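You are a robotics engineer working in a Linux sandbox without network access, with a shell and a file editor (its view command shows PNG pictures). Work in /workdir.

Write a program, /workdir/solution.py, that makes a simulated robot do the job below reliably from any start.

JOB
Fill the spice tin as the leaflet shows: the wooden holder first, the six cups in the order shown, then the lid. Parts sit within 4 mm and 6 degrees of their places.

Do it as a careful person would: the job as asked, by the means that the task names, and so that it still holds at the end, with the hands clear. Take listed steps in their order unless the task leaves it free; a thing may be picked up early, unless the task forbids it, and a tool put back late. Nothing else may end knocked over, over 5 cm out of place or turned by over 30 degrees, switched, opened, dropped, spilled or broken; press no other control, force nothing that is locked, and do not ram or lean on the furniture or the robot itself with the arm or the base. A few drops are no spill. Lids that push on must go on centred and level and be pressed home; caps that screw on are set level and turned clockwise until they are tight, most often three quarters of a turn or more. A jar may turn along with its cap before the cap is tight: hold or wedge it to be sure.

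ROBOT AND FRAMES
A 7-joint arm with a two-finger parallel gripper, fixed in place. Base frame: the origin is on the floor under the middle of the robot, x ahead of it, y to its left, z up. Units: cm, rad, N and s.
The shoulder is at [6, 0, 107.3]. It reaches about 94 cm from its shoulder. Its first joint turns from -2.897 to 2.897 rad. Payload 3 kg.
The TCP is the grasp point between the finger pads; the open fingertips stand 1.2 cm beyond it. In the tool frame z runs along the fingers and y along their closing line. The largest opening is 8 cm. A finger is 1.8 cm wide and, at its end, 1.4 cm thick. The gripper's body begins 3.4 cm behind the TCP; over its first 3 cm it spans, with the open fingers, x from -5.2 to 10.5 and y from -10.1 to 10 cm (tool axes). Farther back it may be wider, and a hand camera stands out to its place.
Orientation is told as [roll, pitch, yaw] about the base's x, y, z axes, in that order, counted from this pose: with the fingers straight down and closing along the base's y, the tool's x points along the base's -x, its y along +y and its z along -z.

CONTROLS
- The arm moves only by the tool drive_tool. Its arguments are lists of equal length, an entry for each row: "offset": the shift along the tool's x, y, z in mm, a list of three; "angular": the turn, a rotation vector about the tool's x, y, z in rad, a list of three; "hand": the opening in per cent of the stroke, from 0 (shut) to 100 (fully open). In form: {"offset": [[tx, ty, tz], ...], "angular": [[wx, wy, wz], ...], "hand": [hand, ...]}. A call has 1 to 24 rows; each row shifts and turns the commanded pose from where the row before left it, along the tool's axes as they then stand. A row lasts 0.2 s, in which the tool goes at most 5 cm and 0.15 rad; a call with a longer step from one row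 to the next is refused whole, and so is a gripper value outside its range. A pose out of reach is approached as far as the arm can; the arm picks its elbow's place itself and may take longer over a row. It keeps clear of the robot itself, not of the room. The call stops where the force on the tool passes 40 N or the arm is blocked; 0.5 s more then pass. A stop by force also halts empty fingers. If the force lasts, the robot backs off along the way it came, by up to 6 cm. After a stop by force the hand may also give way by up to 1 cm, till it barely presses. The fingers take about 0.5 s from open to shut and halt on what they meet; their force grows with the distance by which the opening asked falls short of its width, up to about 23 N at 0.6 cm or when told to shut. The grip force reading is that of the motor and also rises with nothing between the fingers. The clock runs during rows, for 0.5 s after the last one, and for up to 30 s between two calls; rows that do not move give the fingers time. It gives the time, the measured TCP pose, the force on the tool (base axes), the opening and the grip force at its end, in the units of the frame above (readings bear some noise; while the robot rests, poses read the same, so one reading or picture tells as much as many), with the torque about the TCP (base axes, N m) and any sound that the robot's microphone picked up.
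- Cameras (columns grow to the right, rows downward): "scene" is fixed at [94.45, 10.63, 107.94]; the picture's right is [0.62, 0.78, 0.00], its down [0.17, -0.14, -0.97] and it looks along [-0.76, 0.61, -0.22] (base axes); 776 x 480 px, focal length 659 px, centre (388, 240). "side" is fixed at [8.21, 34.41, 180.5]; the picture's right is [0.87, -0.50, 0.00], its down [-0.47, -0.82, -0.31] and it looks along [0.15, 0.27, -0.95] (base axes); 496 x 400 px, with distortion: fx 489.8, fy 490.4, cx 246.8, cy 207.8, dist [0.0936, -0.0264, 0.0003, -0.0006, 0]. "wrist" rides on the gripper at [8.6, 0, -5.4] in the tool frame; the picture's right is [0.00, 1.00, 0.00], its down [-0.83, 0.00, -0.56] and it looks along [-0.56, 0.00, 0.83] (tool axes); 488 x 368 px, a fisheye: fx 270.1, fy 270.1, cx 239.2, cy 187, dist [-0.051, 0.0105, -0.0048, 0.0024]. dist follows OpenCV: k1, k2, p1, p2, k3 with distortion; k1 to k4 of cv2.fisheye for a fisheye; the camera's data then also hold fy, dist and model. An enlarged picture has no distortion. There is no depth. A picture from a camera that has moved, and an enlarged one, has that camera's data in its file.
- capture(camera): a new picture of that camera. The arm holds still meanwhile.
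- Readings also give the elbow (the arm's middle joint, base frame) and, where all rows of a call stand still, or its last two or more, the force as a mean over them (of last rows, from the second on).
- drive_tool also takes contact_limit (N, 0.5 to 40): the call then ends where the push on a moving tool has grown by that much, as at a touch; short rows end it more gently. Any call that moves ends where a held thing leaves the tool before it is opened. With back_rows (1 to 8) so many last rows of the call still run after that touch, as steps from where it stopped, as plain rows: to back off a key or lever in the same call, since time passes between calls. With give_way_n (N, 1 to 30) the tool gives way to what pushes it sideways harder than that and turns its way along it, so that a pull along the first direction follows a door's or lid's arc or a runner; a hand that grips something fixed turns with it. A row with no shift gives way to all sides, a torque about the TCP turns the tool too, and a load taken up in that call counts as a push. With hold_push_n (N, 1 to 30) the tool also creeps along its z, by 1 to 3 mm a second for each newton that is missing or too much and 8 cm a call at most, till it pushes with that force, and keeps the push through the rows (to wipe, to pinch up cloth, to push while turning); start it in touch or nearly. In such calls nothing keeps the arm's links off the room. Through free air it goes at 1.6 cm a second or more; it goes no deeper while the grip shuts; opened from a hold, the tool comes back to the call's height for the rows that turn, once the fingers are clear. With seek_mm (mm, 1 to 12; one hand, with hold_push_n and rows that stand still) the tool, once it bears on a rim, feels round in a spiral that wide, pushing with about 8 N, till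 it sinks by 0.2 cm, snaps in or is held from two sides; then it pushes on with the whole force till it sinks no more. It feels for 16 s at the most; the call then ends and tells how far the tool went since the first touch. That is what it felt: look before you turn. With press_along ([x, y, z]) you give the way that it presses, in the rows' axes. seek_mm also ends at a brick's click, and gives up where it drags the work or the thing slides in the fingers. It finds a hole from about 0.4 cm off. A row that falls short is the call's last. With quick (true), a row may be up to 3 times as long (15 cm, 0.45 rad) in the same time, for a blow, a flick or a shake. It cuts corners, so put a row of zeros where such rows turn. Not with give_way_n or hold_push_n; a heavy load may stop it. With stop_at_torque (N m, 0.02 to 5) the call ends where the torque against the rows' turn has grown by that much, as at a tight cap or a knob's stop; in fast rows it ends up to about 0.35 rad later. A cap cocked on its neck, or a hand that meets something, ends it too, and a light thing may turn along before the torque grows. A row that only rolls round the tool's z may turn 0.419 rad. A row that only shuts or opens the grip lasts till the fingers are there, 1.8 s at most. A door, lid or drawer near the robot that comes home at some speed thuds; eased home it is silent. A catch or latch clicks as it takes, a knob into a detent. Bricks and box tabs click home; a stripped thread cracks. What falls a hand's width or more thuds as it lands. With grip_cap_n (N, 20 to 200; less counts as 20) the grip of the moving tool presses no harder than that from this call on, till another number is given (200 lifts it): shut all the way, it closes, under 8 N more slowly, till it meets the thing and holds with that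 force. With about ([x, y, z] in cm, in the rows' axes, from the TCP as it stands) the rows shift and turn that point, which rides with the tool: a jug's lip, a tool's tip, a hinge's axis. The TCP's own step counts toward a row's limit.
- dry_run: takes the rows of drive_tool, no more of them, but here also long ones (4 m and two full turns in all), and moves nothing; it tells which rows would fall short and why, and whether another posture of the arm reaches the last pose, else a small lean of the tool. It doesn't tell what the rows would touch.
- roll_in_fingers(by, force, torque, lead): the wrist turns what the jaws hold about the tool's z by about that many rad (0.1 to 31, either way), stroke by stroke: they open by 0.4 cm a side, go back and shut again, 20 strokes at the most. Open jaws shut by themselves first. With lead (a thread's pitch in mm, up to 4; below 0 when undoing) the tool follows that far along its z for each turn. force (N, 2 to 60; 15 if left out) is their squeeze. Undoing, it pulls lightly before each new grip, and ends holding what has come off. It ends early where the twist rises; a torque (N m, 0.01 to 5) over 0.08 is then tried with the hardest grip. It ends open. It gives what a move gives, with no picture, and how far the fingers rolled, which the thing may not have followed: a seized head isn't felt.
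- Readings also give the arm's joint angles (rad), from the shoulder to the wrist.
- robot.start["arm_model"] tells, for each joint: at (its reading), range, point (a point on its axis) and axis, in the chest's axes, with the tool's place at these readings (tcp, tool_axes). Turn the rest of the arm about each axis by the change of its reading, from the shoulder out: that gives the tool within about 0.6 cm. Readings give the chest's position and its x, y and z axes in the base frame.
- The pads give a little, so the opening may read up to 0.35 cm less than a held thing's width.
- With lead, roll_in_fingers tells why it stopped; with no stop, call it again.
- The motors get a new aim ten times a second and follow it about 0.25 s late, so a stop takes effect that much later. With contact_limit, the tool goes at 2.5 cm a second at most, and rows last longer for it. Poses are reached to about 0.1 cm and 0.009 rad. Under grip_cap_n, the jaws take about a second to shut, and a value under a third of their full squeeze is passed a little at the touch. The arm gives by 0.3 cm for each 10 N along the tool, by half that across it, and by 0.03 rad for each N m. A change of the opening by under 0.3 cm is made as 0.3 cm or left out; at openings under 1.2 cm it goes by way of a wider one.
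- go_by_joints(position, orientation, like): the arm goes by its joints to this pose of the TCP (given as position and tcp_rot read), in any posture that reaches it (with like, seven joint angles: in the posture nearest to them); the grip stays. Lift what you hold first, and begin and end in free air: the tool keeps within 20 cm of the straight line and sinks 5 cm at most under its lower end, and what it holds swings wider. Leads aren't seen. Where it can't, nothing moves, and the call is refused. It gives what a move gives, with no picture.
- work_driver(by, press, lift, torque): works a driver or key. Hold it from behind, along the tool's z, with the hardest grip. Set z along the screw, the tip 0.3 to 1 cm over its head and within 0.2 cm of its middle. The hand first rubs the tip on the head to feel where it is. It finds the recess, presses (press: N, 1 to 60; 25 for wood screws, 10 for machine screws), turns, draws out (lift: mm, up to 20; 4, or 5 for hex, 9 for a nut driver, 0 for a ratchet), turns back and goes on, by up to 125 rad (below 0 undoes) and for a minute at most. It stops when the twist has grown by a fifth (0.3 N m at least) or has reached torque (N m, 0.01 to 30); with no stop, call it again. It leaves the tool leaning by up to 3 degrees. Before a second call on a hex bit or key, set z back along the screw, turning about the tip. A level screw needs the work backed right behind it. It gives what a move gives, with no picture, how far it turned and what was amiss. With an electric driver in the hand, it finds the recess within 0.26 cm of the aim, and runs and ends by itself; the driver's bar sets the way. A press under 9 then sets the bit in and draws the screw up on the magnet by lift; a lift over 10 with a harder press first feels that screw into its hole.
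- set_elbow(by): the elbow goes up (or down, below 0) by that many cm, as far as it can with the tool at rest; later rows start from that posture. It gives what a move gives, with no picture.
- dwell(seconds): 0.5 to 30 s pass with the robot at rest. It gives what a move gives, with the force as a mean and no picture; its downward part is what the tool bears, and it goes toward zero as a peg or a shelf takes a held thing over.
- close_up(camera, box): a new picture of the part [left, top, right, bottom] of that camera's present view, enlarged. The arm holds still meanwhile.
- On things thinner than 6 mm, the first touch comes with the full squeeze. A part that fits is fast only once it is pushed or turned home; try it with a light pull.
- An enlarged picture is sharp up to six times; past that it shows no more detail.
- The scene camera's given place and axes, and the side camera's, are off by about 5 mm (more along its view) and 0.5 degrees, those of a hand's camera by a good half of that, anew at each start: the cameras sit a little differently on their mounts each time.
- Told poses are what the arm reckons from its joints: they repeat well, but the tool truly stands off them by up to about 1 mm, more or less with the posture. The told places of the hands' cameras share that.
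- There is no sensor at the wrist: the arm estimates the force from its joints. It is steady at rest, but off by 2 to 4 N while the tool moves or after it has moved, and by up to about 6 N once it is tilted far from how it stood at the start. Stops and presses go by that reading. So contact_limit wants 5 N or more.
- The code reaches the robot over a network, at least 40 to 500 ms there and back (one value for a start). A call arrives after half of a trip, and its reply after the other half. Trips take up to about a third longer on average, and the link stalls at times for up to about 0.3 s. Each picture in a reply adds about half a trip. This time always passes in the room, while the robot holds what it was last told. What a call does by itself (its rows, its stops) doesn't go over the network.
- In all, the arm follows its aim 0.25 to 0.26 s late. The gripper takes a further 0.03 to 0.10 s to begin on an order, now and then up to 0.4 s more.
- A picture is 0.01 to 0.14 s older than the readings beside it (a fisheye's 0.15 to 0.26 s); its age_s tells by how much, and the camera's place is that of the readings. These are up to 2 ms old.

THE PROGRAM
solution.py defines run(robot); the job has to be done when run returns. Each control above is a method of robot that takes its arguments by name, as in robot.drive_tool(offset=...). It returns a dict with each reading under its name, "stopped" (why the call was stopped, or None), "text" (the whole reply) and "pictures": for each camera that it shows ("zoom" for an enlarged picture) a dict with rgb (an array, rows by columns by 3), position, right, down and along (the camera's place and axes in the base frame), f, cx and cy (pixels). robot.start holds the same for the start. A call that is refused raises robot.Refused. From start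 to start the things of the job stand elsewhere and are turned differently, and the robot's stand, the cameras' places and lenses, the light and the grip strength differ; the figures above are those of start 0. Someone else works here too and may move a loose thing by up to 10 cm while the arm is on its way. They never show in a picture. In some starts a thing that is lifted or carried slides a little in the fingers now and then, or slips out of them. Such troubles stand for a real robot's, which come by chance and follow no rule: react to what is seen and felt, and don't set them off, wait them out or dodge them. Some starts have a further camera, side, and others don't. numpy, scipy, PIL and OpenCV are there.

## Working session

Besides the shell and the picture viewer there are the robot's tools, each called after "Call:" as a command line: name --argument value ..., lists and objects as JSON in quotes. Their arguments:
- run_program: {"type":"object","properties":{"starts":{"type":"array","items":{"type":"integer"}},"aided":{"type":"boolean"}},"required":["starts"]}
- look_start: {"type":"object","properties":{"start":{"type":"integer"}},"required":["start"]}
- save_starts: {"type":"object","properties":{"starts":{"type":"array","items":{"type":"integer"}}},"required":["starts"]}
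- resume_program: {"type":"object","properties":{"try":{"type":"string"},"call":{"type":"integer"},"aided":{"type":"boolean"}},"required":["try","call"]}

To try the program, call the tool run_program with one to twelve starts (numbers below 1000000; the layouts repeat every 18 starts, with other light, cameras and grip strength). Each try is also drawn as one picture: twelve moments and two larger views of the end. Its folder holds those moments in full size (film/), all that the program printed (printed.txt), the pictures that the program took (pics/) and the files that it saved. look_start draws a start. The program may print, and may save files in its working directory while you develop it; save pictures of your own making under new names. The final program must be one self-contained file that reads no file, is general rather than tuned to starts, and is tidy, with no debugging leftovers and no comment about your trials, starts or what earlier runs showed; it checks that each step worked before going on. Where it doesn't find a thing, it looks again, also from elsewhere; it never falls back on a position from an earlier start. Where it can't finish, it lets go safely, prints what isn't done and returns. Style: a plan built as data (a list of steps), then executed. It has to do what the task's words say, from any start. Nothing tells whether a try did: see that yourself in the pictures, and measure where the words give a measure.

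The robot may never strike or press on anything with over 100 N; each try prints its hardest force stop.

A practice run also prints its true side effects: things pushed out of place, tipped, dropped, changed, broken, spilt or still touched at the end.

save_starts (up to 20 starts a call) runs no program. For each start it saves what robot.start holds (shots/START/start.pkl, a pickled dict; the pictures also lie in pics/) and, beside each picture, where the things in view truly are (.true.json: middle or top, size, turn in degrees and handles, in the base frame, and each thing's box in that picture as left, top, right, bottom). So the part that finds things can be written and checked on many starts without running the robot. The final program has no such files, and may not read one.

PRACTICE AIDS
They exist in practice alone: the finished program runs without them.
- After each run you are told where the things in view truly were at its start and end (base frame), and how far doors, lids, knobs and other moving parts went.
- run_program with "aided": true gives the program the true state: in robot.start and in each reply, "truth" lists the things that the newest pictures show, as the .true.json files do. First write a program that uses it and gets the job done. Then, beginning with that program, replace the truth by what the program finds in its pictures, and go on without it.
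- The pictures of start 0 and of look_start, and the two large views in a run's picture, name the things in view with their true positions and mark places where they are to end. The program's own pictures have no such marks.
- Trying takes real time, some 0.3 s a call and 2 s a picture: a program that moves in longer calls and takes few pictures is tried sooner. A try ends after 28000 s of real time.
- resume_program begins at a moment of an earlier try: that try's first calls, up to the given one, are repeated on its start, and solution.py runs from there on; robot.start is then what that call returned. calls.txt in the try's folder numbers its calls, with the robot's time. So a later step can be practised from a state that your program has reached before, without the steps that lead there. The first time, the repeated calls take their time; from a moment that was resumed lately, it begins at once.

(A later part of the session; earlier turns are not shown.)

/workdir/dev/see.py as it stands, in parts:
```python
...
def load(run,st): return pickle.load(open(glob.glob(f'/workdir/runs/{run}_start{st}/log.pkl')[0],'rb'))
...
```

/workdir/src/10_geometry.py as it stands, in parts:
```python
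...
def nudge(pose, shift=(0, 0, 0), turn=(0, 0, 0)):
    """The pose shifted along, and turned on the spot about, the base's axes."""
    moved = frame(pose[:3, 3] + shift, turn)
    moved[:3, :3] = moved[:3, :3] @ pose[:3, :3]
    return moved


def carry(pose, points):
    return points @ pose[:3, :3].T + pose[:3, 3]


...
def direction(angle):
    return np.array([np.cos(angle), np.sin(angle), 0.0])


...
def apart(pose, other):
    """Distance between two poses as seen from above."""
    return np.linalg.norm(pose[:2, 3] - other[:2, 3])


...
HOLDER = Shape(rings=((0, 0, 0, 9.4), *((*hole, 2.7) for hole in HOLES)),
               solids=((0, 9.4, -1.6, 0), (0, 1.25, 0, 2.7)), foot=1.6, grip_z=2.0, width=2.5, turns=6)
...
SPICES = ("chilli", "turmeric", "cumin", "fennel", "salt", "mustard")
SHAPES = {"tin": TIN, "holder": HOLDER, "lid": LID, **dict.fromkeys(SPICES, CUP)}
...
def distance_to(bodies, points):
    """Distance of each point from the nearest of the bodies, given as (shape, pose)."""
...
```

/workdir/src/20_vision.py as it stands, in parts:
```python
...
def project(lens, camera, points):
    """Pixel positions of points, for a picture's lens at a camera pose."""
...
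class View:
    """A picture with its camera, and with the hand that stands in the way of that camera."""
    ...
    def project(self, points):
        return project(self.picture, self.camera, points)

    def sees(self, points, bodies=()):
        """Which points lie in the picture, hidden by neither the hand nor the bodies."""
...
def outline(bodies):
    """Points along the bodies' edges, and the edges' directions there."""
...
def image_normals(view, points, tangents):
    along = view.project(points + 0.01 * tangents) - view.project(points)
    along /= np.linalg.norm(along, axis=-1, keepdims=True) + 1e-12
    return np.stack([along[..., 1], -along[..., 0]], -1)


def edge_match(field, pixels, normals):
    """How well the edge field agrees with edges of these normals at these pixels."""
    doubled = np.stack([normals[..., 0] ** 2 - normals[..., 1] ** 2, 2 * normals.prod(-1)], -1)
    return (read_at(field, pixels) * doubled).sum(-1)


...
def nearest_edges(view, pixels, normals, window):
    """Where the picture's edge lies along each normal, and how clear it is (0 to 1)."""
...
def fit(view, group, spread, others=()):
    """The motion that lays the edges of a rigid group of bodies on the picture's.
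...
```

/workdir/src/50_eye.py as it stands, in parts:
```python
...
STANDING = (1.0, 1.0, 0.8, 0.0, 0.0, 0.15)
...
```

```bash
cd /workdir && cat src/60_job.py; cat dev/tail.py dev/see.py dev/qs.py dev/sub.py dev/lib.py
```

```text
# ---------------------------------------------------------------- the plan

@dataclass(frozen=True)
class Step:
    part: str
    base: str               # the part that takes it
    seat: tuple             # where its origin ends, in the frame of the base
    depth: float            # how far it sinks in before it is home
    slack: float            # how far short of home it may be let go
    press: float = 0.0      # the force that presses it home


def cup_step(spice, hour):
    """A cup goes into the hole at this hour of the leaflet's view from above."""
    return Step(spice, "holder", (*HOLES[-hour // 2 % 6, :2], 2.6), depth=1.6, slack=1.3)


PLAN = [
    Step("holder", "tin", (0, 0, -3.1), depth=4.8, slack=0.4),
    cup_step("chilli", 12),
    cup_step("turmeric", 2),
    cup_step("cumin", 8),
    cup_step("fennel", 10),
    cup_step("salt", 4),
    cup_step("mustard", 6),
    Step("lid", "tin", (0, 0, 0.3), depth=0.6, slack=0.3, press=20.0),
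]
# Where to look from when searching: azimuth against the table's, and distance from the shoulder.
SURVEY = [(0.0, 46), (-0.55, 46), (0.55, 46), (0.4, 60), (0.0, 60), (-0.4, 60), (-1.0, 46), (1.0, 46)]
# How to look at one cup to learn the camera's mount: twist, lean, height over the cup.
CALIBRATION = [(0.0, 0.3, 9), (-1.5, -0.35, 8), (0.0, 0.0, 16), (1.5, -0.35, 8), (3.1, 0.0, 8)]
TWELVE_O_CLOCK = 0.25       # against the line from the shoulder, so that every hole is in easy reach
TRAVEL_HEIGHT = TABLE_HEIGHT + 11.5
CARRY_HEIGHT = TABLE_HEIGHT + TIN.foot + 1.8    # of a carried part's underside
ATTEMPTS = 5


# ---------------------------------------------------------------- doing it

def table_azimuth(pictures):
    """The direction in which the first pictures show the table within the arm's reach."""
    points = np.vstack([circle(SHOULDER * (1, 1, 0) + TABLE_HEIGHT * UP, radius, 180) for radius in range(50, 90, 2)])
    on_table = np.zeros(len(points), bool)
    for view in map(View, pictures.values()):
        if view.table_colour() is not None:
            on_table |= view.sees(points) & (likeness(view.colour_at(points) - view.table_colour(), "table") > 0.8)
    if not on_table.any():
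        raise Trouble("the table is not in sight")
    return azimuth(points[on_table].mean(0))


class Job:
    def __init__(self, robot):
        self.robot = robot
        self.arm = Arm(robot)
        self.eye = Eye(robot, self.arm)
        self.middle = azimuth(self.arm.pose[:3, 3])
        self.homes = {}     # where each part stood on the table

    def go(self, *goals, **options):
        if not self.arm.move(*goals, **options):
            raise Trouble(f"the arm was stopped ({self.arm.reading['stopped']})")

    def travel(self, goal):
        """Rise clear of the parts, then go to a goal that is clear of them too."""
        self.go(nudge(self.arm.aim, max(0.0, TRAVEL_HEIGHT - self.arm.aim[2, 3]) * UP), goal)

    def survey_pose(self, turn, radius):
        return tool_pose(SHOULDER + radius * direction(self.middle + turn), self.middle + turn, -0.12)

    def survey(self, names, fallen=False):
        """Look over the table until the parts are found. Returns those that are not."""
        for turn, radius in SURVEY:
            if names:
                self.travel(self.survey_pose(turn, radius))
                names = self.eye.locate(names, SHOULDER + (radius + 14) * direction(self.middle + turn), 45, fallen)
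        return names

    def find(self, name):
        """Look for a part from above its last place, from either side of that, then all over."""
        self.arm.set_gap(STROKE)
        if name in self.eye.poses:
            last = self.eye.pose(name)[:3, 3]
            for twist, lean in ((0.0, -0.1), (1.5, -0.3), (-1.5, -0.3)):
                self.travel(tool_pose((*last[:2], TABLE_HEIGHT + 20), azimuth(last) + twist, lean))
                if not self.eye.locate([name], last, 20, fallen=name != "tin"):
                    return
        if self.survey([name], fallen=name != "tin"):
            raise Trouble(f"the {name} cannot be found")

    def calibrate(self):
        """Learn how the camera sits on its mount, from one cup seen from several sides."""
        cups = [name for name in SPICES if name in self.eye.poses]
        for name in sorted(cups, key=lambda cup: abs(apart(self.eye.pose(cup), frame(SHOULDER)) - 52)):
            sightings = []
            for twist, lean, height in CALIBRATION:
                place = self.eye.pose(name)[:3, 3]
                self.travel(tool_pose(place + height * UP, azimuth(place) + twist, lean))
                if not self.eye.measure([name], STANDING):
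                    self.find(name)
                    break
                sightings.append((self.arm.pose, relative(self.eye.camera, self.eye.pose(name))[:3, 3]))
            if len(sightings) == len(CALIBRATION) and self.eye.adjust_mount(sightings):
                return
        raise Trouble("the hand camera cannot be calibrated")

    def prepare(self):
        self.middle = table_azimuth(self.robot.start["pictures"])
        self.survey(list(SHAPES))
        self.calibrate()

    def goal(self, step):
        """The part's final pose, by the latest measurement of the part that takes it."""
        base = self.eye.pose(step.base)
        twelve = azimuth(base[:3, 3]) + TWELVE_O_CLOCK
        return frame(carry(base, np.array(step.seat)), twelve * UP)

    def pick(self, step):
        """Take the part and lift it, looking at it anew on the way and before the fingers shut."""
        name, shape, arm, eye = step.part, SHAPES[step.part], self.arm, self.eye
        for _ in range(4):
            expected = eye.pose(name)
            grip = choose_grip(shape, expected, self.goal(step), eye.bodies_but(name), eye.pose("tin"))
            arm.gap = STROKE
            self.travel(nudge(expected @ grip, 8 * UP))
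            eye.track(name)
            if np.abs(relative(expected, eye.pose(name)) - np.eye(4))[:3].max(0) @ (10, 10, 10, 1) < 1.5:
                break
        else:
            raise Trouble("it does not stay in its place")
        grasp = eye.pose(name) @ grip
        arm.gap = widest_gap(grasp, shape, eye.bodies_but(name))
        self.go(nudge(grasp, 4 * UP))
        self.go(grasp, step=0.3, contact_limit=7)
        if not eye.measure([name], SETTLED if tilt(eye.pose(name)) < 0.02 else LOOSE):
            raise Trouble("it is not between the fingers")
        self.go(eye.pose(name) @ grip)
        if eye.pose(name)[2, 3] < TABLE_HEIGHT + shape.foot + 0.5 and apart(eye.pose(name), eye.pose("tin")) > TIN.radius:
            self.homes[name] = eye.pose(name)
        arm.set_gap(0.0)
        if abs(arm.opening - shape.width) > 0.5:
            raise Trouble("the fingers have not shut on it")
        eye.hold(name)
        self.go(nudge(arm.aim, (CARRY_HEIGHT + shape.foot - eye.pose(name)[2, 3]) * UP))
        eye.track_held()

    def tool_for(self, name, goal):
        """The best tool pose that brings the held part, as it now sits in the fingers, to the goal."""
        shape, eye = SHAPES[name], self.eye
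        tools = tools_about(goal, relative(eye.pose(name), self.arm.pose), shape.turns)
        costs = rate_placing(tools, shape, eye.bodies_but(name), eye.pose("tin"))
        costs += [0.05 * abs(twist_of(tool) - twist_of(self.arm.aim)) for tool in tools]
        return tools[costs.argmin()]

    def bring(self, step):
        """Carry the part over its place, with a look at the tin from where the part doesn't hide it."""
        shape, goal = SHAPES[step.part], self.goal(step)
        rise = (CARRY_HEIGHT + shape.foot - goal[2, 3]) * UP
        tool = nudge(self.tool_for(step.part, goal), rise)
        if shape is not CUP:
            side = tool[:3, 1] * np.sign(tool[:3, 1] @ (self.arm.aim - tool)[:3, 3])
            tool = nudge(tool, 8 * side - 2 * direction(azimuth(goal[:3, 3])))
        self.go(tool)
        self.eye.track_held()
        self.eye.track("tin")
        self.go(nudge(self.tool_for(step.part, self.goal(step)), rise))

    def insert(self, step):
        """Line the part up just over its place and lower it until it bears."""
        name, arm, eye = step.part, self.arm, self.eye
        entry = (step.depth + 0.8) * UP
        for _ in range(3):
            self.go(nudge(self.tool_for(name, self.goal(step)), entry), step=0.5, contact_limit=7)
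            eye.track_held()
            if step.base != "tin":
                eye.track("tin")
                if not eye.measure([step.base], SETTLED):
                    raise Trouble(f"the {step.base}'s holes cannot be made out")
            goal = self.goal(step)
            seat = self.tool_for(name, goal)
            self.go(nudge(seat, entry))
            for limit in (6, 8):
                arm.move(nudge(seat, -0.25 * UP), step=0.12, contact_limit=limit)
                if eye.pose(name)[2, 3] < goal[2, 3] + 0.15:
                    break
            eye.track_held()
            if eye.pose(name)[2, 3] < goal[2, 3] + step.slack and tilt(eye.pose(name)) < 0.08:
                return
            self.go(nudge(arm.aim, (goal[2, 3] - eye.pose(name)[2, 3]) * UP + entry))
        raise Trouble("it does not go in")

    def press(self, force):
        self.arm.move(nudge(self.arm.aim, -1.0 * UP), step=0.08, contact_limit=force)
        self.arm.move(self.arm.pose)

    def let_go(self):
        name, arm = self.arm.held, self.arm
        self.eye.hold(None)
        arm.set_gap(widest_gap(arm.pose, SHAPES[name], self.eye.bodies_but(name)))
        self.go(nudge(arm.aim, 2 * UP), step=0.5)
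        self.go(nudge(arm.aim, 8 * UP))
        arm.set_gap(STROKE)

    def check(self, step):
        """See that the part sits level in its place, and count it as packed."""
        name, eye = step.part, self.eye
        eye.keep(name, nudge(eye.pose(name), (self.goal(step) - eye.pose(name))[2, 3] * UP))
        if not eye.measure([name], LOOSE):
            raise Trouble("it is not seen in its place")
        if name != "lid":
            eye.track("tin")
        pose = eye.pose(name)
        miss = (pose - self.goal(step))[:3, 3]
        if np.hypot(*miss[:2]) > 0.38 or abs(miss[2]) > 0.3 or tilt(pose) * SHAPES[name].radius > 0.25:
            raise Trouble("it does not sit in its place")
        yaw = bearing(self.goal(step)[:3, 0])
        yaw += wrap(bearing(pose[:3, 0]) - yaw, 2 * np.pi / SHAPES[name].turns)
        eye.keep(name, frame(pose[:3, 3], yaw * UP))
        eye.packed.append(name)

    def put_back(self):
        """Stand the held part where it was taken from."""
        name = self.arm.held
        rise = (CARRY_HEIGHT - TABLE_HEIGHT) * UP
        tool = self.tool_for(name, self.homes.get(name, self.eye.pose(name)))
        self.arm.move(nudge(self.arm.aim, (tool[2, 3] - self.arm.aim[2, 3]) * UP + rise), nudge(tool, rise))
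        self.arm.move(nudge(tool, -1.0 * UP), step=0.2, contact_limit=7)
        self.let_go()

    def free_hand(self):
        """Whatever has happened, end with the hand empty, open and over the parts."""
        try:
            if self.arm.held and self.arm.opening > 1.0:
                self.put_back()
        except Trouble:
            pass
        self.eye.hold(None)
        if self.arm.gap == 0.0 and self.arm.opening > 1.0:
            self.arm.set_gap(self.arm.opening + 0.6)
        self.arm.move(nudge(self.arm.aim, max(0.0, TRAVEL_HEIGHT + 3 - self.arm.aim[2, 3]) * UP), step=1.0)
        self.arm.set_gap(STROKE)

    def carry_out(self, step):
        """Do a step; after trouble, find the parts anew and try again."""
        for attempt in range(ATTEMPTS):
            try:
                for name in (step.part, "tin"):
                    if attempt or name not in self.eye.poses:
                        self.find(name)
                self.pick(step)
                self.bring(step)
                self.insert(step)
                if step.press:
                    self.press(step.press)
                self.let_go()
                self.check(step)
                return
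            except Trouble as trouble:
                print(f"{step.part}: {trouble}")
                self.free_hand()
        raise Trouble(f"the {step.part} is not in its place after {ATTEMPTS} attempts")

    def withdraw(self):
        self.free_hand()
        self.arm.move(self.survey_pose(0.0, 46))


def run(robot):
    job = Job(robot)
    try:
        job.prepare()
        for step in PLAN:
            job.carry_out(step)
        print("The tin is filled and its lid is on.")
    except (Trouble, robot.Refused) as trouble:
        print(f"Stopped: {trouble}. Not done:", ", ".join(s.part for s in PLAN if s.part not in job.eye.packed))
    job.withdraw()


# ======== development logging
import pickle, time, traceback, inspect
np.set_printoptions(precision=2, suppress=True, linewidth=220)
_log = []; _txt = open('dev.txt', 'w'); _S = {'truth': {}}
def _rv(p): return Rotation.from_matrix(p[:3, :3]).as_rotvec()
def _say(*a): print(*a, file=_txt, flush=True)
def _where(): return '/'.join([f.function for f in inspect.stack(0)[2:] if f.function in vars(Job) and f.function not in ('go', 'travel', 'carry_out', 'prepare')][::-1])
def _short(n): return {'spice tin': 'tin', 'wooden cup holder': 'holder', 'spice tin lid': 'lid'}.get(n, n.replace(' cup', ''))
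_fit = fit
def fit(view, group, spread, others=()):
    t = time.process_time(); q, m = _fit(view, group, spread, others)
    _S['fits'].append(dict(q=q, m=m, group=group, spread=spread, others=others, t=time.process_time() - t)); _S['view'] = view
    return q, m
_measure = Eye.measure
def _m(self, names, spread, guess=None):
    _S['fits'] = []; ok = _measure(self, names, spread, guess); v = _S['view']; b = max(_S['fits'], key=lambda f: f['q'])
    g = b['group'][0][1]; p = b['m'] @ g; tr = _S['truth'].get(names[0]); extra = ''
    if tr: extra = ' TRUE err %s tilt %s' % (p[:3, 3] - [*tr['centre'][:2], tr['foot_top_z'][0] + SHAPES[names[0]].foot], tr['tilt'])
    if names[0] == self.arm.held or 'pick' in _where(): extra += ' inhand %s' % relative(self.arm.pose, p)[:3, 3]
    _say('#%d' % len(_log), _where(), '+'.join(n[:4] for n in names), 'OK' if ok else 'FAIL', 'q', [round(f['q'], 2) for f in _S['fits']], 'at', p[:3, 3], 'd', (p - g)[:3, 3], 'tilt', np.degrees(p[:2, 2]).round(1), 'yaw %.1f' % np.degrees(_rv(b['m'])[2]), 'f%d' % v.picture['f'] + extra)
    _log.append(dict(tag=_where(), names=list(names), ok=ok, new=guess is not None, pic=v.picture, camera=v.camera, tool=v.tool, opening=v.opening, green=self.table_colour, spread=spread, q=b['q'], m=b['m'],
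                     group=[(n, x[1]) for n, x in zip(names, b['group'])], others=[(n, self.pose(n)) for n in self.poses if n not in names]))
    return ok
Eye.measure = _m
_view_of = Eye.view_of
def _v(self, reply, camera):
    _S['truth'] = {_short(t['name']): t for t in reply.get('truth') or []}
    v = _view_of(self, reply, camera)
    if inspect.stack(0)[2].function == 'locate':
        _say('#%d' % len(_log), _where(), 'WIDE')
        _log.append(dict(tag=_where() + ' wide', names=[], pic=v.picture, camera=v.camera, tool=v.tool, opening=v.opening, group=[], others=[], m=np.eye(4), q=0))
    return v
Eye.view_of = _v
_drive = Arm.drive
def _d(self, poses, **o):
    try: return _drive(self, poses, **o)
    finally:
        r = self.reading; e = relative(poses[-1], self.pose)
        _say('     mv', _where(), 't%.0f' % r['clock'], 'n%d' % len(poses), o or '', 'to', self.pose[:3, 3], 'tw %.2f' % twist_of(self.pose), 'lean %.2f' % np.arcsin(self.pose[2, 0] * -1), 'err', (self.pose - poses[-1])[:3, 3], '%.3f' % np.linalg.norm(_rv(e)), 'F', np.array(r['wrist_force']), 'op', r['opening'], 'j7 %.2f' % r['joint angles'][6] if 'joint angles' in r else '', (r['stopped'] or '')[:60], [l for l in r['text'].splitlines() if 'sound' in l.lower() or 'heard' in l.lower()] or '')
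Arm.drive = _d
_adjust = Eye.adjust_mount
def _a(self, s):
    m = self.mount; ok = _adjust(self, s); m = relative(m, self.mount); P = np.array([carry(t @ self.mount, p) for t, p in s]); _say('MOUNT', ok, m[:3, 3], _rv(m) * 1000, 'res %.3f' % np.abs(P - P.mean(0)).max()); return ok
Eye.adjust_mount = _a
_free = Job.free_hand
def _f(self):
    import sys
    if sys.exc_info()[1]: _say('TROUBLE', sys.exc_info()[1])
    _free(self)
Job.free_hand = _f
_run = run
def run(robot):
    _say(list(robot.start.keys()))
    try: _run(robot)
    finally: pickle.dump(_log, open('log.pkl', 'wb'))
exec(open('/workdir/dev/lib.py').read())
import functools
@functools.lru_cache(None)
def load(run,st): return pickle.load(open(glob.glob(f'/workdir/runs/{run}_start{st}/log.pkl')[0],'rb'))
def view_of(l): return View(l['pic'],l['camera'],l['tool'],l['opening'])
if __name__=='__main__' and len(sys.argv)>4:
  ims=[]
  for a in sys.argv[4:]:
    raw=a.endswith('r'); st,i=a.rstrip('r').split(':'); l=load(sys.argv[1],st)[int(i)]; v=view_of(l)
    im=overlay(v,[] if raw else [(SHAPES[n],l['m']@p) for n,p in l['group']],float(sys.argv[3]),[(SHAPES[n],p) for n,p in l['others']])
    cv2.putText(im,'%s %s %s q%.2f'%(a,l['tag'],l['names'][:1],l['q']),(5,15),0,.5,(255,255,0),1); ims.append(im)
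  mont(ims,'/tmp/a.png',int(sys.argv[2]),1)
import sys,glob,pickle,collections,numpy as np
Q=collections.defaultdict(list)
for f in sorted(sum((glob.glob(a+'/log.pkl') for a in sys.argv[1:]),[])):
    for i,l in enumerate(pickle.load(open(f,'rb'))):
        if l['names']:
            n=l['names'][0]; n='cup' if n not in('tin','holder','lid') else n
            if n=='tin' and not l['new'] or n=='holder' and l['tag']=='insert': n+=str(len(l['names']) if n=='tin' else sum(np.linalg.norm((p-l['group'][0][1])[:2,3])<9 for m,p in l['others']))
            Q[n,l['tag'].split('/')[-1],'new' if l['new'] else ''].append((round(l['q'],2),f.split('/')[1][4:].replace('start','')+':%d'%i))
for k in sorted(Q):
    v=sorted(Q[k]); print(k,len(v),'med',v[len(v)//2][0],' '.join('%s(%s)'%x for x in v[:4]))
def sub(p,*pairs):
    p='/workdir/'+p; s=open(p).read()
    for a,b in pairs:
        assert a in s,(p,a)
        s=s.replace(a,b)
    open(p,'w').write(s)
import sys,pickle,glob,json,time
sys.path.insert(0,'/workdir/dev'); from mont import mont
for f in sorted(glob.glob('/workdir/src/[0-9]*.py')): exec(compile(open(f).read(),f,'exec'))
np.set_printoptions(precision=3,suppress=True,linewidth=200)
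def short(n): return {'spice tin':'tin','wooden cup holder':'holder','spice tin lid':'lid'}.get(n,n.replace(' cup',''))
def true_poses(truth):
    return {short(t['name']):frame([*t['centre'][:2],t['foot_top_z'][0]+SHAPES[short(t['name'])].foot],np.radians(t['yaw'])*UP) for t in truth or [] if short(t['name']) in SHAPES}
def overlay(view,items,scale=2,bodies=()):
    im=cv2.resize(view.picture['rgb'],None,fx=scale,fy=scale,interpolation=cv2.INTER_CUBIC)
    if len(items):
        P=outline(items)[0][::2]; s=view.sees(P,[*items,*bodies])
        for u,k in zip(np.clip((view.project(P)+.5)*scale-.5,-9999,9999),s): cv2.circle(im,(int(round(u[0])),int(round(u[1]))),1,(255,0,255) if k else (0,160,255),-1)
    return im
def rv(p): return Rotation.from_matrix(p[:3,:3]).as_rotvec()
```

```bash
cd /workdir && ls runs | tail -15; nproc; cat > dev/r1.py <<'E'
exec(open('/workdir/dev/lib.py').read())
import collections
from dataclasses import replace
from multiprocessing import Pool
def one(f):
    out=[]
    for i,l in enumerate(pickle.load(open(f,'rb'))):
        if not l['names'] or l['names'][0] not in('tin','holder','lid') or l['q']<0.4: continue
        v=View(l['pic'],l['camera'],l['tool'],l['opening'])
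        G=[(n,l['m']@p) for n,p in l['group']]; B=[(SHAPES[n],p) for n,p in G+l['others']]
        cups=[p for n,p in G+l['others'] if n in SPICES]
        for n,p in G:
            sh=SHAPES[n]; rings=list(sh.rings)
            if n=='holder': rings+=[(0,0,2.7,1.25)]
            if n=='lid': rings+=[(0,0,2.45,1.25)]
            for k,r in enumerate(rings):
                P,T=outline([(replace(sh,rings=(r,)),p)]); s=v.sees(P,B)
                if s.sum()<15: continue
                N=image_normals(v,P[s],T[s]); px=v.project(P[s]); e,c=nearest_edges(v,px,N,1.5); m=((px-e)*N).sum(-1)
                kind=n if n not in SPICES else 'cup'
                if n=='holder':
                    intin=any(m_=='tin' and apart(q,p)<1 and p[2,3]<77 for m_,q in G+l['others'])
                    kk='outer' if k==0 else 'knob' if k==7 else 'filled' if any(np.linalg.norm(q[:3,3]-carry(p,np.array([*r[:2],2.6])))<0.6 for q in cups) else 'hole'
                    kind+=(' in ' if intin else ' out ')+kk
                else: kind+=str(k)
                out.append((kind,'wide' if v.picture['f']<300 else 'zoom',np.mean((abs(m)<.9)&(c>.25)),s.mean(),np.median(m[c>.25]) if (c>.25).any() else 0))
    return out
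R=collections.defaultdict(list)
for o in Pool().map(one,sorted(glob.glob('runs/009*/log.pkl'))):
    for x in o: R[x[:2]].append(x[2:])
for k in sorted(R):
    a=np.array(R[k]); print(k,len(a),'conf p10/50/90',np.percentile(a[:,0],[10,50,90]),'vis %.2f'%a[:,1].mean(),'miss %.2f'%np.median(a[:,2]))
E
time python dev/r1.py
```

```text
007_start9
008_start8
008_start9
009_start0
009_start1
009_start10
009_start11
009_start12
009_start13
009_start2
009_start3
009_start4
009_start5
009_start6
009_start7
2
('cup0', 'wide') 618 conf p10/50/90 [0.462 0.877 1.   ] vis 0.75 miss 0.32
('cup0', 'zoom') 193 conf p10/50/90 [0.481 0.774 1.   ] vis 0.99 miss 0.48
('cup1', 'wide') 615 conf p10/50/90 [0.435 0.791 1.   ] vis 0.75 miss -0.40
('cup1', 'zoom') 193 conf p10/50/90 [0.466 0.728 1.   ] vis 0.99 miss -0.48
('holder in filled', 'wide') 843 conf p10/50/90 [0.167 0.476 0.929] vis 0.31 miss 0.18
('holder in filled', 'zoom') 194 conf p10/50/90 [0.273 0.708 0.963] vis 0.39 miss 0.09
('holder in hole', 'wide') 974 conf p10/50/90 [0.547 0.889 0.981] vis 0.69 miss 0.13
('holder in hole', 'zoom') 154 conf p10/50/90 [0.676 0.9   0.981] vis 0.98 miss 0.09
('holder in knob', 'wide') 353 conf p10/50/90 [0.191 0.397 0.676] vis 0.99 miss -0.24
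('holder in knob', 'zoom') 57 conf p10/50/90 [0.288 0.397 0.544] vis 1.00 miss -0.51
('holder in outer', 'wide') 354 conf p10/50/90 [0.229 0.463 0.652] vis 0.35 miss 0.00
('holder in outer', 'zoom') 60 conf p10/50/90 [0.222 0.393 0.601] vis 0.71 miss 0.05
('holder out hole', 'wide') 310 conf p10/50/90 [0.824 0.954 1.   ] vis 0.76 miss 0.12
('holder out hole', 'zoom') 120 conf p10/50/90 [0.981 1.    1.   ] vis 0.98 miss 0.07
('holder out knob', 'wide') 54 conf p10/50/90 [0.025 0.054 0.263] vis 0.91 miss -0.77
('holder out knob', 'zoom') 20 conf p10/50/90 [0.221 0.279 0.382] vis 1.00 miss -0.20
('holder out outer', 'wide') 54 conf p10/50/90 [0.911 0.963 0.994] vis 0.79 miss -0.12
('holder out outer', 'zoom') 20 conf p10/50/90 [0.721 0.838 0.936] vis 0.97 miss 0.12
('lid0', 'wide') 44 conf p10/50/90 [0.642 0.89  1.   ] vis 0.71 miss 0.26
('lid0', 'zoom') 21 conf p10/50/90 [0.531 0.75  0.975] vis 0.81 miss -0.01
('lid1', 'wide') 44 conf p10/50/90 [0.446 0.626 0.796] vis 0.82 miss -0.35
('lid1', 'zoom') 21 conf p10/50/90 [0.562 0.737 0.927] vis 0.81 miss 0.10
('lid2', 'wide') 44 conf p10/50/90 [0.066 0.192 0.466] vis 0.88 miss -0.38
('lid2', 'zoom') 19 conf p10/50/90 [0.144 0.324 0.632] vis 0.92 miss -0.00
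('tin0', 'wide') 284 conf p10/50/90 [0.246 0.628 0.901] vis 0.50 miss 0.19
('tin0', 'zoom') 59 conf p10/50/90 [0.784 0.958 1.   ] vis 0.98 miss 0.07
('tin1', 'wide') 284 conf p10/50/90 [0.012 0.771 1.   ] vis 0.51 miss 0.16
('tin1', 'zoom') 59 conf p10/50/90 [0.838 1.    1.   ] vis 0.98 miss -0.09
real	0m14.056s
user	0m25.842s
sys	0m0.746s
```

```bash
cd /workdir && cat > dev/r2.py <<'E'
exec(open('/workdir/dev/lib.py').read())
import collections,os
os.environ['OMP_NUM_THREADS']='1'; cv2.setNumThreads(1)
from multiprocessing import Pool
def quals(v,G,O):
    B=G+O; P=[];T=[];F=[]
    for k,b in enumerate(G):
        p,t=outline([b]); P.append(p);T.append(t); F.append((distance_to(B[:k]+B[k+1:],p)<0.5)&(b[0] is HOLDER))
    P,T,F=np.vstack(P),np.vstack(T),np.concatenate(F); s=v.sees(P,B)
    if (s&~F).sum()<50: return [0]*6
    N=image_normals(v,P[s],T[s]); px=v.project(P[s]); e,c=nearest_edges(v,px,N,1.5); m=abs(((px-e)*N).sum(-1)); k=~F[s]
    em=edge_match(cv2.GaussianBlur(v.field,(0,0),0.8),px,N)
    return [np.mean((m<.9)&(c>.25)),np.mean(((m<.9)&(c>.25))[k]),np.mean(((m<1.4)&(c>.25))[k]),np.mean(((m<1.4)&(c>.5))[k]),np.mean(em[k]>0.3),np.mean(em[k])]
def one(f):
    out=[]; rng=np.random.default_rng(0)
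    for i,l in enumerate(pickle.load(open(f,'rb'))):
        if not l['names'] or l['q']<0.4: continue
        n=l['names'][0]; kind='cup' if n in SPICES else n+('+' if len(l['names'])>1 else '')
        if n=='holder' and l['tag']=='insert': kind='holder in'
        if kind=='cup' and rng.random()<0.7: continue
        v=View(l['pic'],l['camera'],l['tool'],l['opening'])
        G=[(SHAPES[n],l['m']@p) for n,p in l['group']]; O=[(SHAPES[n],p) for n,p in l['others']]
        tag=f.split('/')[1][9:]+':%d'%i
        out.append((kind,'true',tag,quals(v,G,O)))
        if kind!='holder in' and rng.random()<0.6:
            d=rng.choice([1.8,2.5,4,6.2,8])*direction(rng.uniform(0,7)); G2=[(s,nudge(p,d)) for s,p in G]
            q,m=fit(v,G2,np.array(STANDING)*(1,1,1,1,1,'holder' in l['names']),O); G2=[(s,m@p) for s,p in G2]
            if apart(G2[0][1],G[0][1])>0.4 and not(kind=='cup' and any(apart(G2[0][1],p)<0.5 for s,p in O)): out.append((kind,'false',tag+' d%.1f'%apart(G2[0][1],G[0][1]),quals(v,G2,O)))
    return out
R=collections.defaultdict(list)
for o in Pool(2).map(one,sorted(glob.glob('runs/009*/log.pkl')),1):
    for x in o: R[x[:2]].append(x[2:])
pickle.dump(R,open('/tmp/r2.pkl','wb'))
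for k in sorted(R):
    a=np.array([x[1] for x in R[k]]); print(k,len(a))
    for p in ((0,3,15,50) if k[1]=='true' else (100,97,85,50)): print('   ',p,np.percentile(a,p,axis=0).round(2))
    o=np.argsort(a[:,2]); print('   ',[(R[k][j][0],round(a[j,2],2)) for j in (o[:5] if k[1]=='true' else o[::-1][:5])])
E
time python dev/r2.py
```

```text
('cup', 'false') 201
    100 [0.76 0.76 0.81 0.8  0.95 0.86]
    97 [0.4  0.4  0.48 0.47 0.67 0.56]
    85 [0.24 0.24 0.3  0.27 0.41 0.31]
    50 [0.05 0.05 0.09 0.04 0.1  0.05]
    [('13:59 d5.0', np.float64(0.81)), ('3:5 d0.7', np.float64(0.63)), ('11:5 d0.5', np.float64(0.59)), ('2:6 d0.7', np.float64(0.56)), ('13:76 d0.5', np.float64(0.53))]
('cup', 'true') 302
    0 [0.59 0.59 0.67 0.55 0.77 0.57]
    3 [0.81 0.81 0.82 0.75 0.84 0.65]
    15 [0.89 0.89 0.9  0.84 0.89 0.73]
    50 [0.95 0.95 0.96 0.93 0.96 0.83]
    [('10:156', np.float64(0.67)), ('10:65', np.float64(0.73)), ('10:83', np.float64(0.76)), ('10:66', np.float64(0.77)), ('4:82', np.float64(0.78))]
('holder', 'false') 34
    100 [0.25 0.25 0.35 0.32 0.46 0.35]
    97 [0.24 0.25 0.31 0.24 0.41 0.32]
    85 [0.21 0.21 0.27 0.2  0.37 0.27]
    50 [0.15 0.15 0.21 0.15 0.25 0.17]
    [('2:21 d0.7', np.float64(0.35)), ('11:2 d1.8', np.float64(0.31)), ('13:22 d7.1', np.float64(0.29)), ('3:22 d7.1', np.float64(0.28)), ('12:31 d1.1', np.float64(0.27))]
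('holder', 'true') 74
    0 [0.73 0.87 0.9  0.72 0.85 0.59]
    3 [0.81 0.88 0.91 0.77 0.87 0.63]
    15 [0.87 0.92 0.95 0.88 0.94 0.75]
    50 [0.94 0.95 0.98 0.96 0.98 0.82]
    [('4:22', np.float64(0.9)), ('10:23', np.float64(0.91)), ('10:28', np.float64(0.91)), ('13:22', np.float64(0.92)), ('4:17', np.float64(0.92))]
('holder in', 'true') 109
    0 [0. 0. 0. 0. 0. 0.]
    3 [0. 0. 0. 0. 0. 0.]
    15 [0.41 0.31 0.41 0.12 0.17 0.16]
    50 [0.75 0.85 0.88 0.71 0.81 0.61]
    [('0:92', np.float64(0.0)), ('0:104', np.float64(0.0)), ('1:104', np.float64(0.0)), ('1:92', np.float64(0.0)), ('13:86', np.float64(0.0))]
('lid', 'false') 29
    100 [0.43 0.43 0.55 0.54 0.83 0.64]
    97 [0.39 0.39 0.54 0.51 0.66 0.51]
    85 [0.3  0.3  0.39 0.34 0.48 0.36]
    50 [0.19 0.19 0.26 0.21 0.35 0.22]
    [('12:100 d1.2', np.float64(0.55)), ('2:106 d1.4', np.float64(0.54)), ('12:102 d0.7', np.float64(0.43)), ('1:114 d1.5', np.float64(0.41)), ('13:122 d1.3', np.float64(0.4))]
('lid', 'true') 65
    0 [0.57 0.57 0.71 0.64 0.9  0.66]
    3 [0.62 0.62 0.76 0.74 0.93 0.68]
    15 [0.65 0.65 0.81 0.77 0.95 0.72]
    50 [0.75 0.75 0.87 0.85 0.99 0.79]
    [('10:3', np.float64(0.71)), ('10:11', np.float64(0.72)), ('5:3', np.float64(0.76)), ('2:105', np.float64(0.76)), ('2:3', np.float64(0.77))]
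('tin', 'false') 2
    100 [0.45 0.45 0.5  0.46 0.82 0.65]
    97 [0.44 0.44 0.49 0.45 0.8  0.63]
    85 [0.4  0.4  0.45 0.41 0.73 0.57]
    50 [0.28 0.28 0.33 0.28 0.51 0.39]
    [('10:25 d0.6', np.float64(0.5)), ('12:32 d6.7', np.float64(0.17))]
('tin', 'true') 37
    0 [0.77 0.77 0.8  0.75 0.87 0.7 ]
    3 [0.78 0.78 0.81 0.76 0.88 0.71]
    15 [0.8  0.8  0.84 0.82 0.92 0.75]
    50 [0.87 0.87 0.9  0.87 0.99 0.84]
    [('10:25', np.float64(0.8)), ('7:19', np.float64(0.81)), ('13:19', np.float64(0.81)), ('1:19', np.float64(0.83)), ('6:23', np.float64(0.84))]
('tin+', 'false') 164
    100 [0.35 0.39 0.55 0.5  0.73 0.59]
    97 [0.27 0.3  0.4  0.34 0.57 0.44]
    85 [0.2  0.21 0.28 0.21 0.35 0.26]
    50 [0.13 0.13 0.19 0.13 0.22 0.13]
    [('3:78 d0.6', np.float64(0.55)), ('0:78 d0.5', np.float64(0.53)), ('10:161 d0.6', np.float64(0.51)), ('7:78 d0.6', np.float64(0.5)), ('11:90 d0.6', np.float64(0.42))]
('tin+', 'true') 306
    0 [0.45 0.49 0.68 0.62 0.72 0.53]
    3 [0.5  0.54 0.71 0.66 0.85 0.63]
    15 [0.59 0.64 0.8  0.74 0.91 0.73]
    50 [0.72 0.76 0.9  0.87 0.97 0.82]
    [('10:163', np.float64(0.68)), ('10:161', np.float64(0.68)), ('10:47', np.float64(0.69)), ('10:137', np.float64(0.7)), ('4:119', np.float64(0.71))]
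real	1m16.458s
user	2m13.745s
sys	0m6.844s
```

```bash
cd /workdir && ls runs/009_start0; grep -h -B2 "TROUBLE.*\(slipped\|stopped\|fingers\|stay\)" runs/00[789]*/dev.txt | cut -c1-260
```

```text
calls.txt
dev.txt
film
film.png
log.pkl
pics
printed.txt
solution.py
     mv pick t57 n2  to [ 0.76 58.99 77.55] tw 0.03 lean 0.00 err [-0.03 -0.02 -0.06] 0.003 F [-0.1 -0.3  2.2] op 2.5 j7 -0.01  
     mv pick t59 n6  to [ 0.84 58.98 84.43] tw 0.02 lean 0.00 err [ 0.05 -0.03 -0.33] 0.003 F [-0.6  0.   0.3] op 0.0 j7 -0.01 stopped in row 5: the held thing left the tool; the commanded pose is now the measured one 
TROUBLE it slipped out of the fingers
--
   camera vs tool [-0.14  0.13  0.05] [-0.82 -0.52 -0.2 ]
#22 pick hold FAIL q [0.09, 0.08, 0.09] at [ 0.57 59.18 75.61] d [ 0.09  0.12 -0.04] tilt [-0.  0.] yaw 2.0 f270 TRUE err [-5.03  2.18 -0.19] tilt 0 inhand [-0.14 -0.12  1.83]
TROUBLE it is not between the fingers
--
   camera vs tool [-0.09  0.11  0.05] [-1.08 -0.3  -0.66]
#94 pick salt FAIL q [0.99] at [ 6.32 43.28 78.22] d [-0.05 -0.01  0.01] tilt [-0. -0.] yaw -0.0 f726 TRUE err [0.02 0.18 0.02] tilt 0 inhand [ 0.55  0.09 -0.02]
TROUBLE it is not between the fingers
--
   camera vs tool [-0.1   0.1   0.03] [0.01 0.69 0.54]
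#100 pick salt FAIL q [0.98] at [ 6.34 43.26 78.21] d [-0.03 -0.    0.  ] tilt [-0. -0.] yaw 0.0 f725 TRUE err [0.04 0.16 0.01] tilt 0 inhand [ 0.51  0.11 -0.04]
TROUBLE it is not between the fingers
--
   camera vs tool [-0.1   0.1   0.06] [-0.92 -0.63  1.48]
#106 pick salt FAIL q [0.98] at [ 6.34 43.29 78.2 ] d [-0.04 -0.01  0.01] tilt [-0. -0.] yaw -0.0 f720 TRUE err [ 0.04  0.19 -0.  ] tilt 0 inhand [ 0.55  0.04 -0.03]
TROUBLE it is not between the fingers
--
   camera vs tool [-0.14  0.1   0.03] [ 0.34  0.51 -0.22]
#112 pick salt FAIL q [0.99] at [ 6.35 43.28 78.2 ] d [ 0.01  0.   -0.01] tilt [-0. -0.] yaw -0.0 f719 TRUE err [0.05 0.18 0.  ] tilt 0 inhand [ 0.53  0.01 -0.04]
TROUBLE it is not between the fingers
--
   camera vs tool [-0.11  0.08  0.05] [-0.97 -0.24  0.99]
#118 pick salt FAIL q [0.98] at [ 6.35 43.27 78.18] d [ 0.   -0.03 -0.01] tilt [-0. -0.] yaw 0.0 f715 TRUE err [ 0.05  0.17 -0.02] tilt 0 inhand [ 0.58  0.08 -0.08]
TROUBLE it is not between the fingers
--
     mv pick t345 n17 {'contact_limit': 7} to [38.98 59.66 78.22] tw -0.02 lean 0.00 err [ 0.01  0.05 -0.04] 0.002 F [-1.2  1.   0. ] op 7.46 j7 -0.18  
#80 pick must FAIL q [0.08, 0.11, 0.09] at [38.69 59.21 78.27] d [-0.03  0.03  0.01] tilt [-0. -0.] yaw -0.0 f679 TRUE err [7.89 4.61 0.07] tilt 0 inhand [ 0.53  0.02 -0.05]
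TROUBLE it is not between the fingers
--
     mv pick t280 n17 {'contact_limit': 7} to [-2.12 45.97 78.17] tw -0.00 lean 0.00 err [-0.05  0.09 -0.01] 0.005 F [ 1.5 -1.   2. ] op 7.51 j7 -0.01  
#69 pick salt FAIL q [0.01, 0.0, 0.02] at [-1.67 45.19 78.12] d [ 0.31 -0.19 -0.07] tilt [-0.  0.] yaw 0.0 f691 TRUE err [-7.97 -4.81 -0.08] tilt 0 inhand [ 0.84 -0.31  0.05]
TROUBLE it is not between the fingers
--
     mv pick t314 n2  to [46.23 40.74 78.19] tw -0.00 lean 0.00 err [ 0.02 -0.03  0.  ] 0.005 F [-0.5  0.6  2.2] op 5.11 j7 -0.04  
     mv pick t316 n6  to [46.24 40.72 84.94] tw -0.00 lean 0.01 err [ 0.03 -0.04 -0.16] 0.006 F [-0.3  1.4 -2. ] op 0.0 j7 -0.03 stopped in row 5: the held thing left the tool; the commande 
TROUBLE it slipped out of the fingers
--
     mv pick t629 n2  to [ 6.48 41.41 78.19] tw 0.01 lean 0.00 err [ 0.03 -0.02 -0.01] 0.003 F [-0.7  1.1 -0.7] op 5.08 j7 -0.59  
     mv pick t631 n6  to [ 6.48 41.45 85.08] tw 0.01 lean 0.00 err [ 0.03  0.02 -0.01] 0.004 F [-0.6  0.3 -0.9] op 0.0 j7 -0.24 stopped in row 6: the held thing left the tool; the commande 
TROUBLE it slipped out of the fingers
--
     mv pick t61 n17 {'contact_limit': 7} to [-1.07 64.61 77.58] tw -0.05 lean -0.00 err [0.   0.05 0.03] 0.005 F [ 1.1 -1.5  0.5] op 4.89 j7 0.08  
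#19 pick hold FAIL q [0.08, 0.07, 0.08] at [-1.33 64.71 75.69] d [-0.25  0.14  0.14] tilt [-0. -0.] yaw -0.3 f270 TRUE err [-1.83  5.01  0.09] tilt 0 inhand [-0.12  0.25  1.89]
TROUBLE it is not between the fingers
--
     mv pick t537 n17 {'contact_limit': 7} to [45.84 10.31 78.13] tw 0.01 lean 0.00 err [-0.    0.   -0.09] 0.001 F [-0.6 -2.2  0.3] op 7.5 j7 -0.60  
#104 pick must FAIL q [0.01, 0.0, 0.01] at [45.4  9.9 78.1] d [ 0.04 -0.27 -0.12] tilt [ 0. -0.] yaw -0.0 f708 TRUE err [-6.   2.7 -0.1] tilt 0 inhand [ 0.53 -0.28  0.03]
TROUBLE it is not between the fingers
--
     mv pick t317 n2  to [ 9.5  51.67 78.23] tw -0.02 lean 0.00 err [0.01 0.01 0.04] 0.002 F [-1.4 -0.3  0.5] op 5.02 j7 0.09  
     mv pick t319 n6  to [ 9.48 51.64 84.73] tw -0.02 lean 0.01 err [-0.01 -0.03 -0.38] 0.005 F [-0.9  0.7  0.6] op 0.0 j7 0.07 stopped in row 5: the held thing left the tool; the commande 
TROUBLE it slipped out of the fingers
--
     mv pick t135 n17 {'contact_limit': 7} to [35.45 50.84 78.09] tw -0.01 lean 0.00 err [-0.14 -0.06 -0.02] 0.008 F [0.  0.9 1.8] op 7.49 j7 -0.02  
#36 pick turm FAIL q [0.11, 0.05, 0.1] at [35.4  51.22 78.27] d [-0.19  0.32  0.16] tilt [0. 0.] yaw -0.0 f725 TRUE err [6.9  6.82 0.07] tilt 0 inhand [-0.3   0.23 -0.18]
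TROUBLE it is not between the fingers
--
     mv pick t101 n17 {'contact_limit': 7} to [-6.33 50.28 78.23] tw 0.02 lean -0.00 err [-0.05  0.05  0.06] 0.003 F [ 1.2  0.3 -0.3] op 7.48 j7 -0.03  
#25 pick chil FAIL q [0.01, 0.01, 0.03] at [-6.14 49.91 78.09] d [ 0.15 -0.32 -0.09] tilt [-0. -0.] yaw -0.0 f737 TRUE err [-5.84  2.41 -0.11] tilt 0 inhand [ 0.41 -0.09  0.15]
TROUBLE it is not between the fingers
--
     mv pick t318 n2  to [11.27 50.17 78.12] tw 0.02 lean 0.00 err [-0.   -0.02 -0.06] 0.002 F [ 1.1  0.5 -2.7] op 5.08 j7 -0.04  
     mv pick t319 n6  to [11.3  50.14 85.07] tw 0.02 lean -0.00 err [ 0.03 -0.05 -0.01] 0.004 F [ 0.3 -0.4 -2.6] op 0.0 j7 -0.04 stopped in row 6: the held thing left the tool; the commande 
TROUBLE it slipped out of the fingers
--
     mv pick t596 n2  to [29.36 50.68 78.09] tw -0.00 lean 0.00 err [ 0.03 -0.03 -0.04] 0.002 F [1.  1.8 1.2] op 5.1 j7 0.47  
     mv pick t598 n6  to [29.31 50.71 85.03] tw -0.00 lean 0.00 err [-0.03  0.01 -0.06] 0.003 F [0.6 0.5 0.7] op 0.0 j7 0.37 stopped in row 6: the held thing left the tool; the commande 
TROUBLE it slipped out of the fingers
```

```bash
cd /workdir && for d in runs/009*; do echo $d; grep -v "holes cannot\|tin is not where" $d/printed.txt | head -20; done
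```

```text
runs/009_start0
mustard: it is not between the fingers
Stopped: the mustard is not in its place after 5 attempts. Not done: mustard, lid
runs/009_start1
salt: it is not between the fingers
The tin is filled and its lid is on.
runs/009_start10
fennel: it slipped out of the fingers
salt: it slipped out of the fingers
Stopped: the salt is not in its place after 5 attempts. Not done: salt, mustard, lid
runs/009_start11
The tin is filled and its lid is on.
runs/009_start12
holder: it is not between the fingers
The tin is filled and its lid is on.
runs/009_start13
mustard: it is not between the fingers
The tin is filled and its lid is on.
runs/009_start2
salt: it slipped out of the fingers
The tin is filled and its lid is on.
runs/009_start3
The tin is filled and its lid is on.
runs/009_start4
turmeric: it is not between the fingers
Stopped: the mustard is not in its place after 5 attempts. Not done: mustard, lid
runs/009_start5
chilli: it is not between the fingers
salt: it slipped out of the fingers
Stopped: the salt is not in its place after 5 attempts. Not done: salt, mustard, lid
runs/009_start6
The tin is filled and its lid is on.
runs/009_start7
mustard: it slipped out of the fingers
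Stopped: the mustard is not in its place after 5 attempts. Not done: mustard, lid
```

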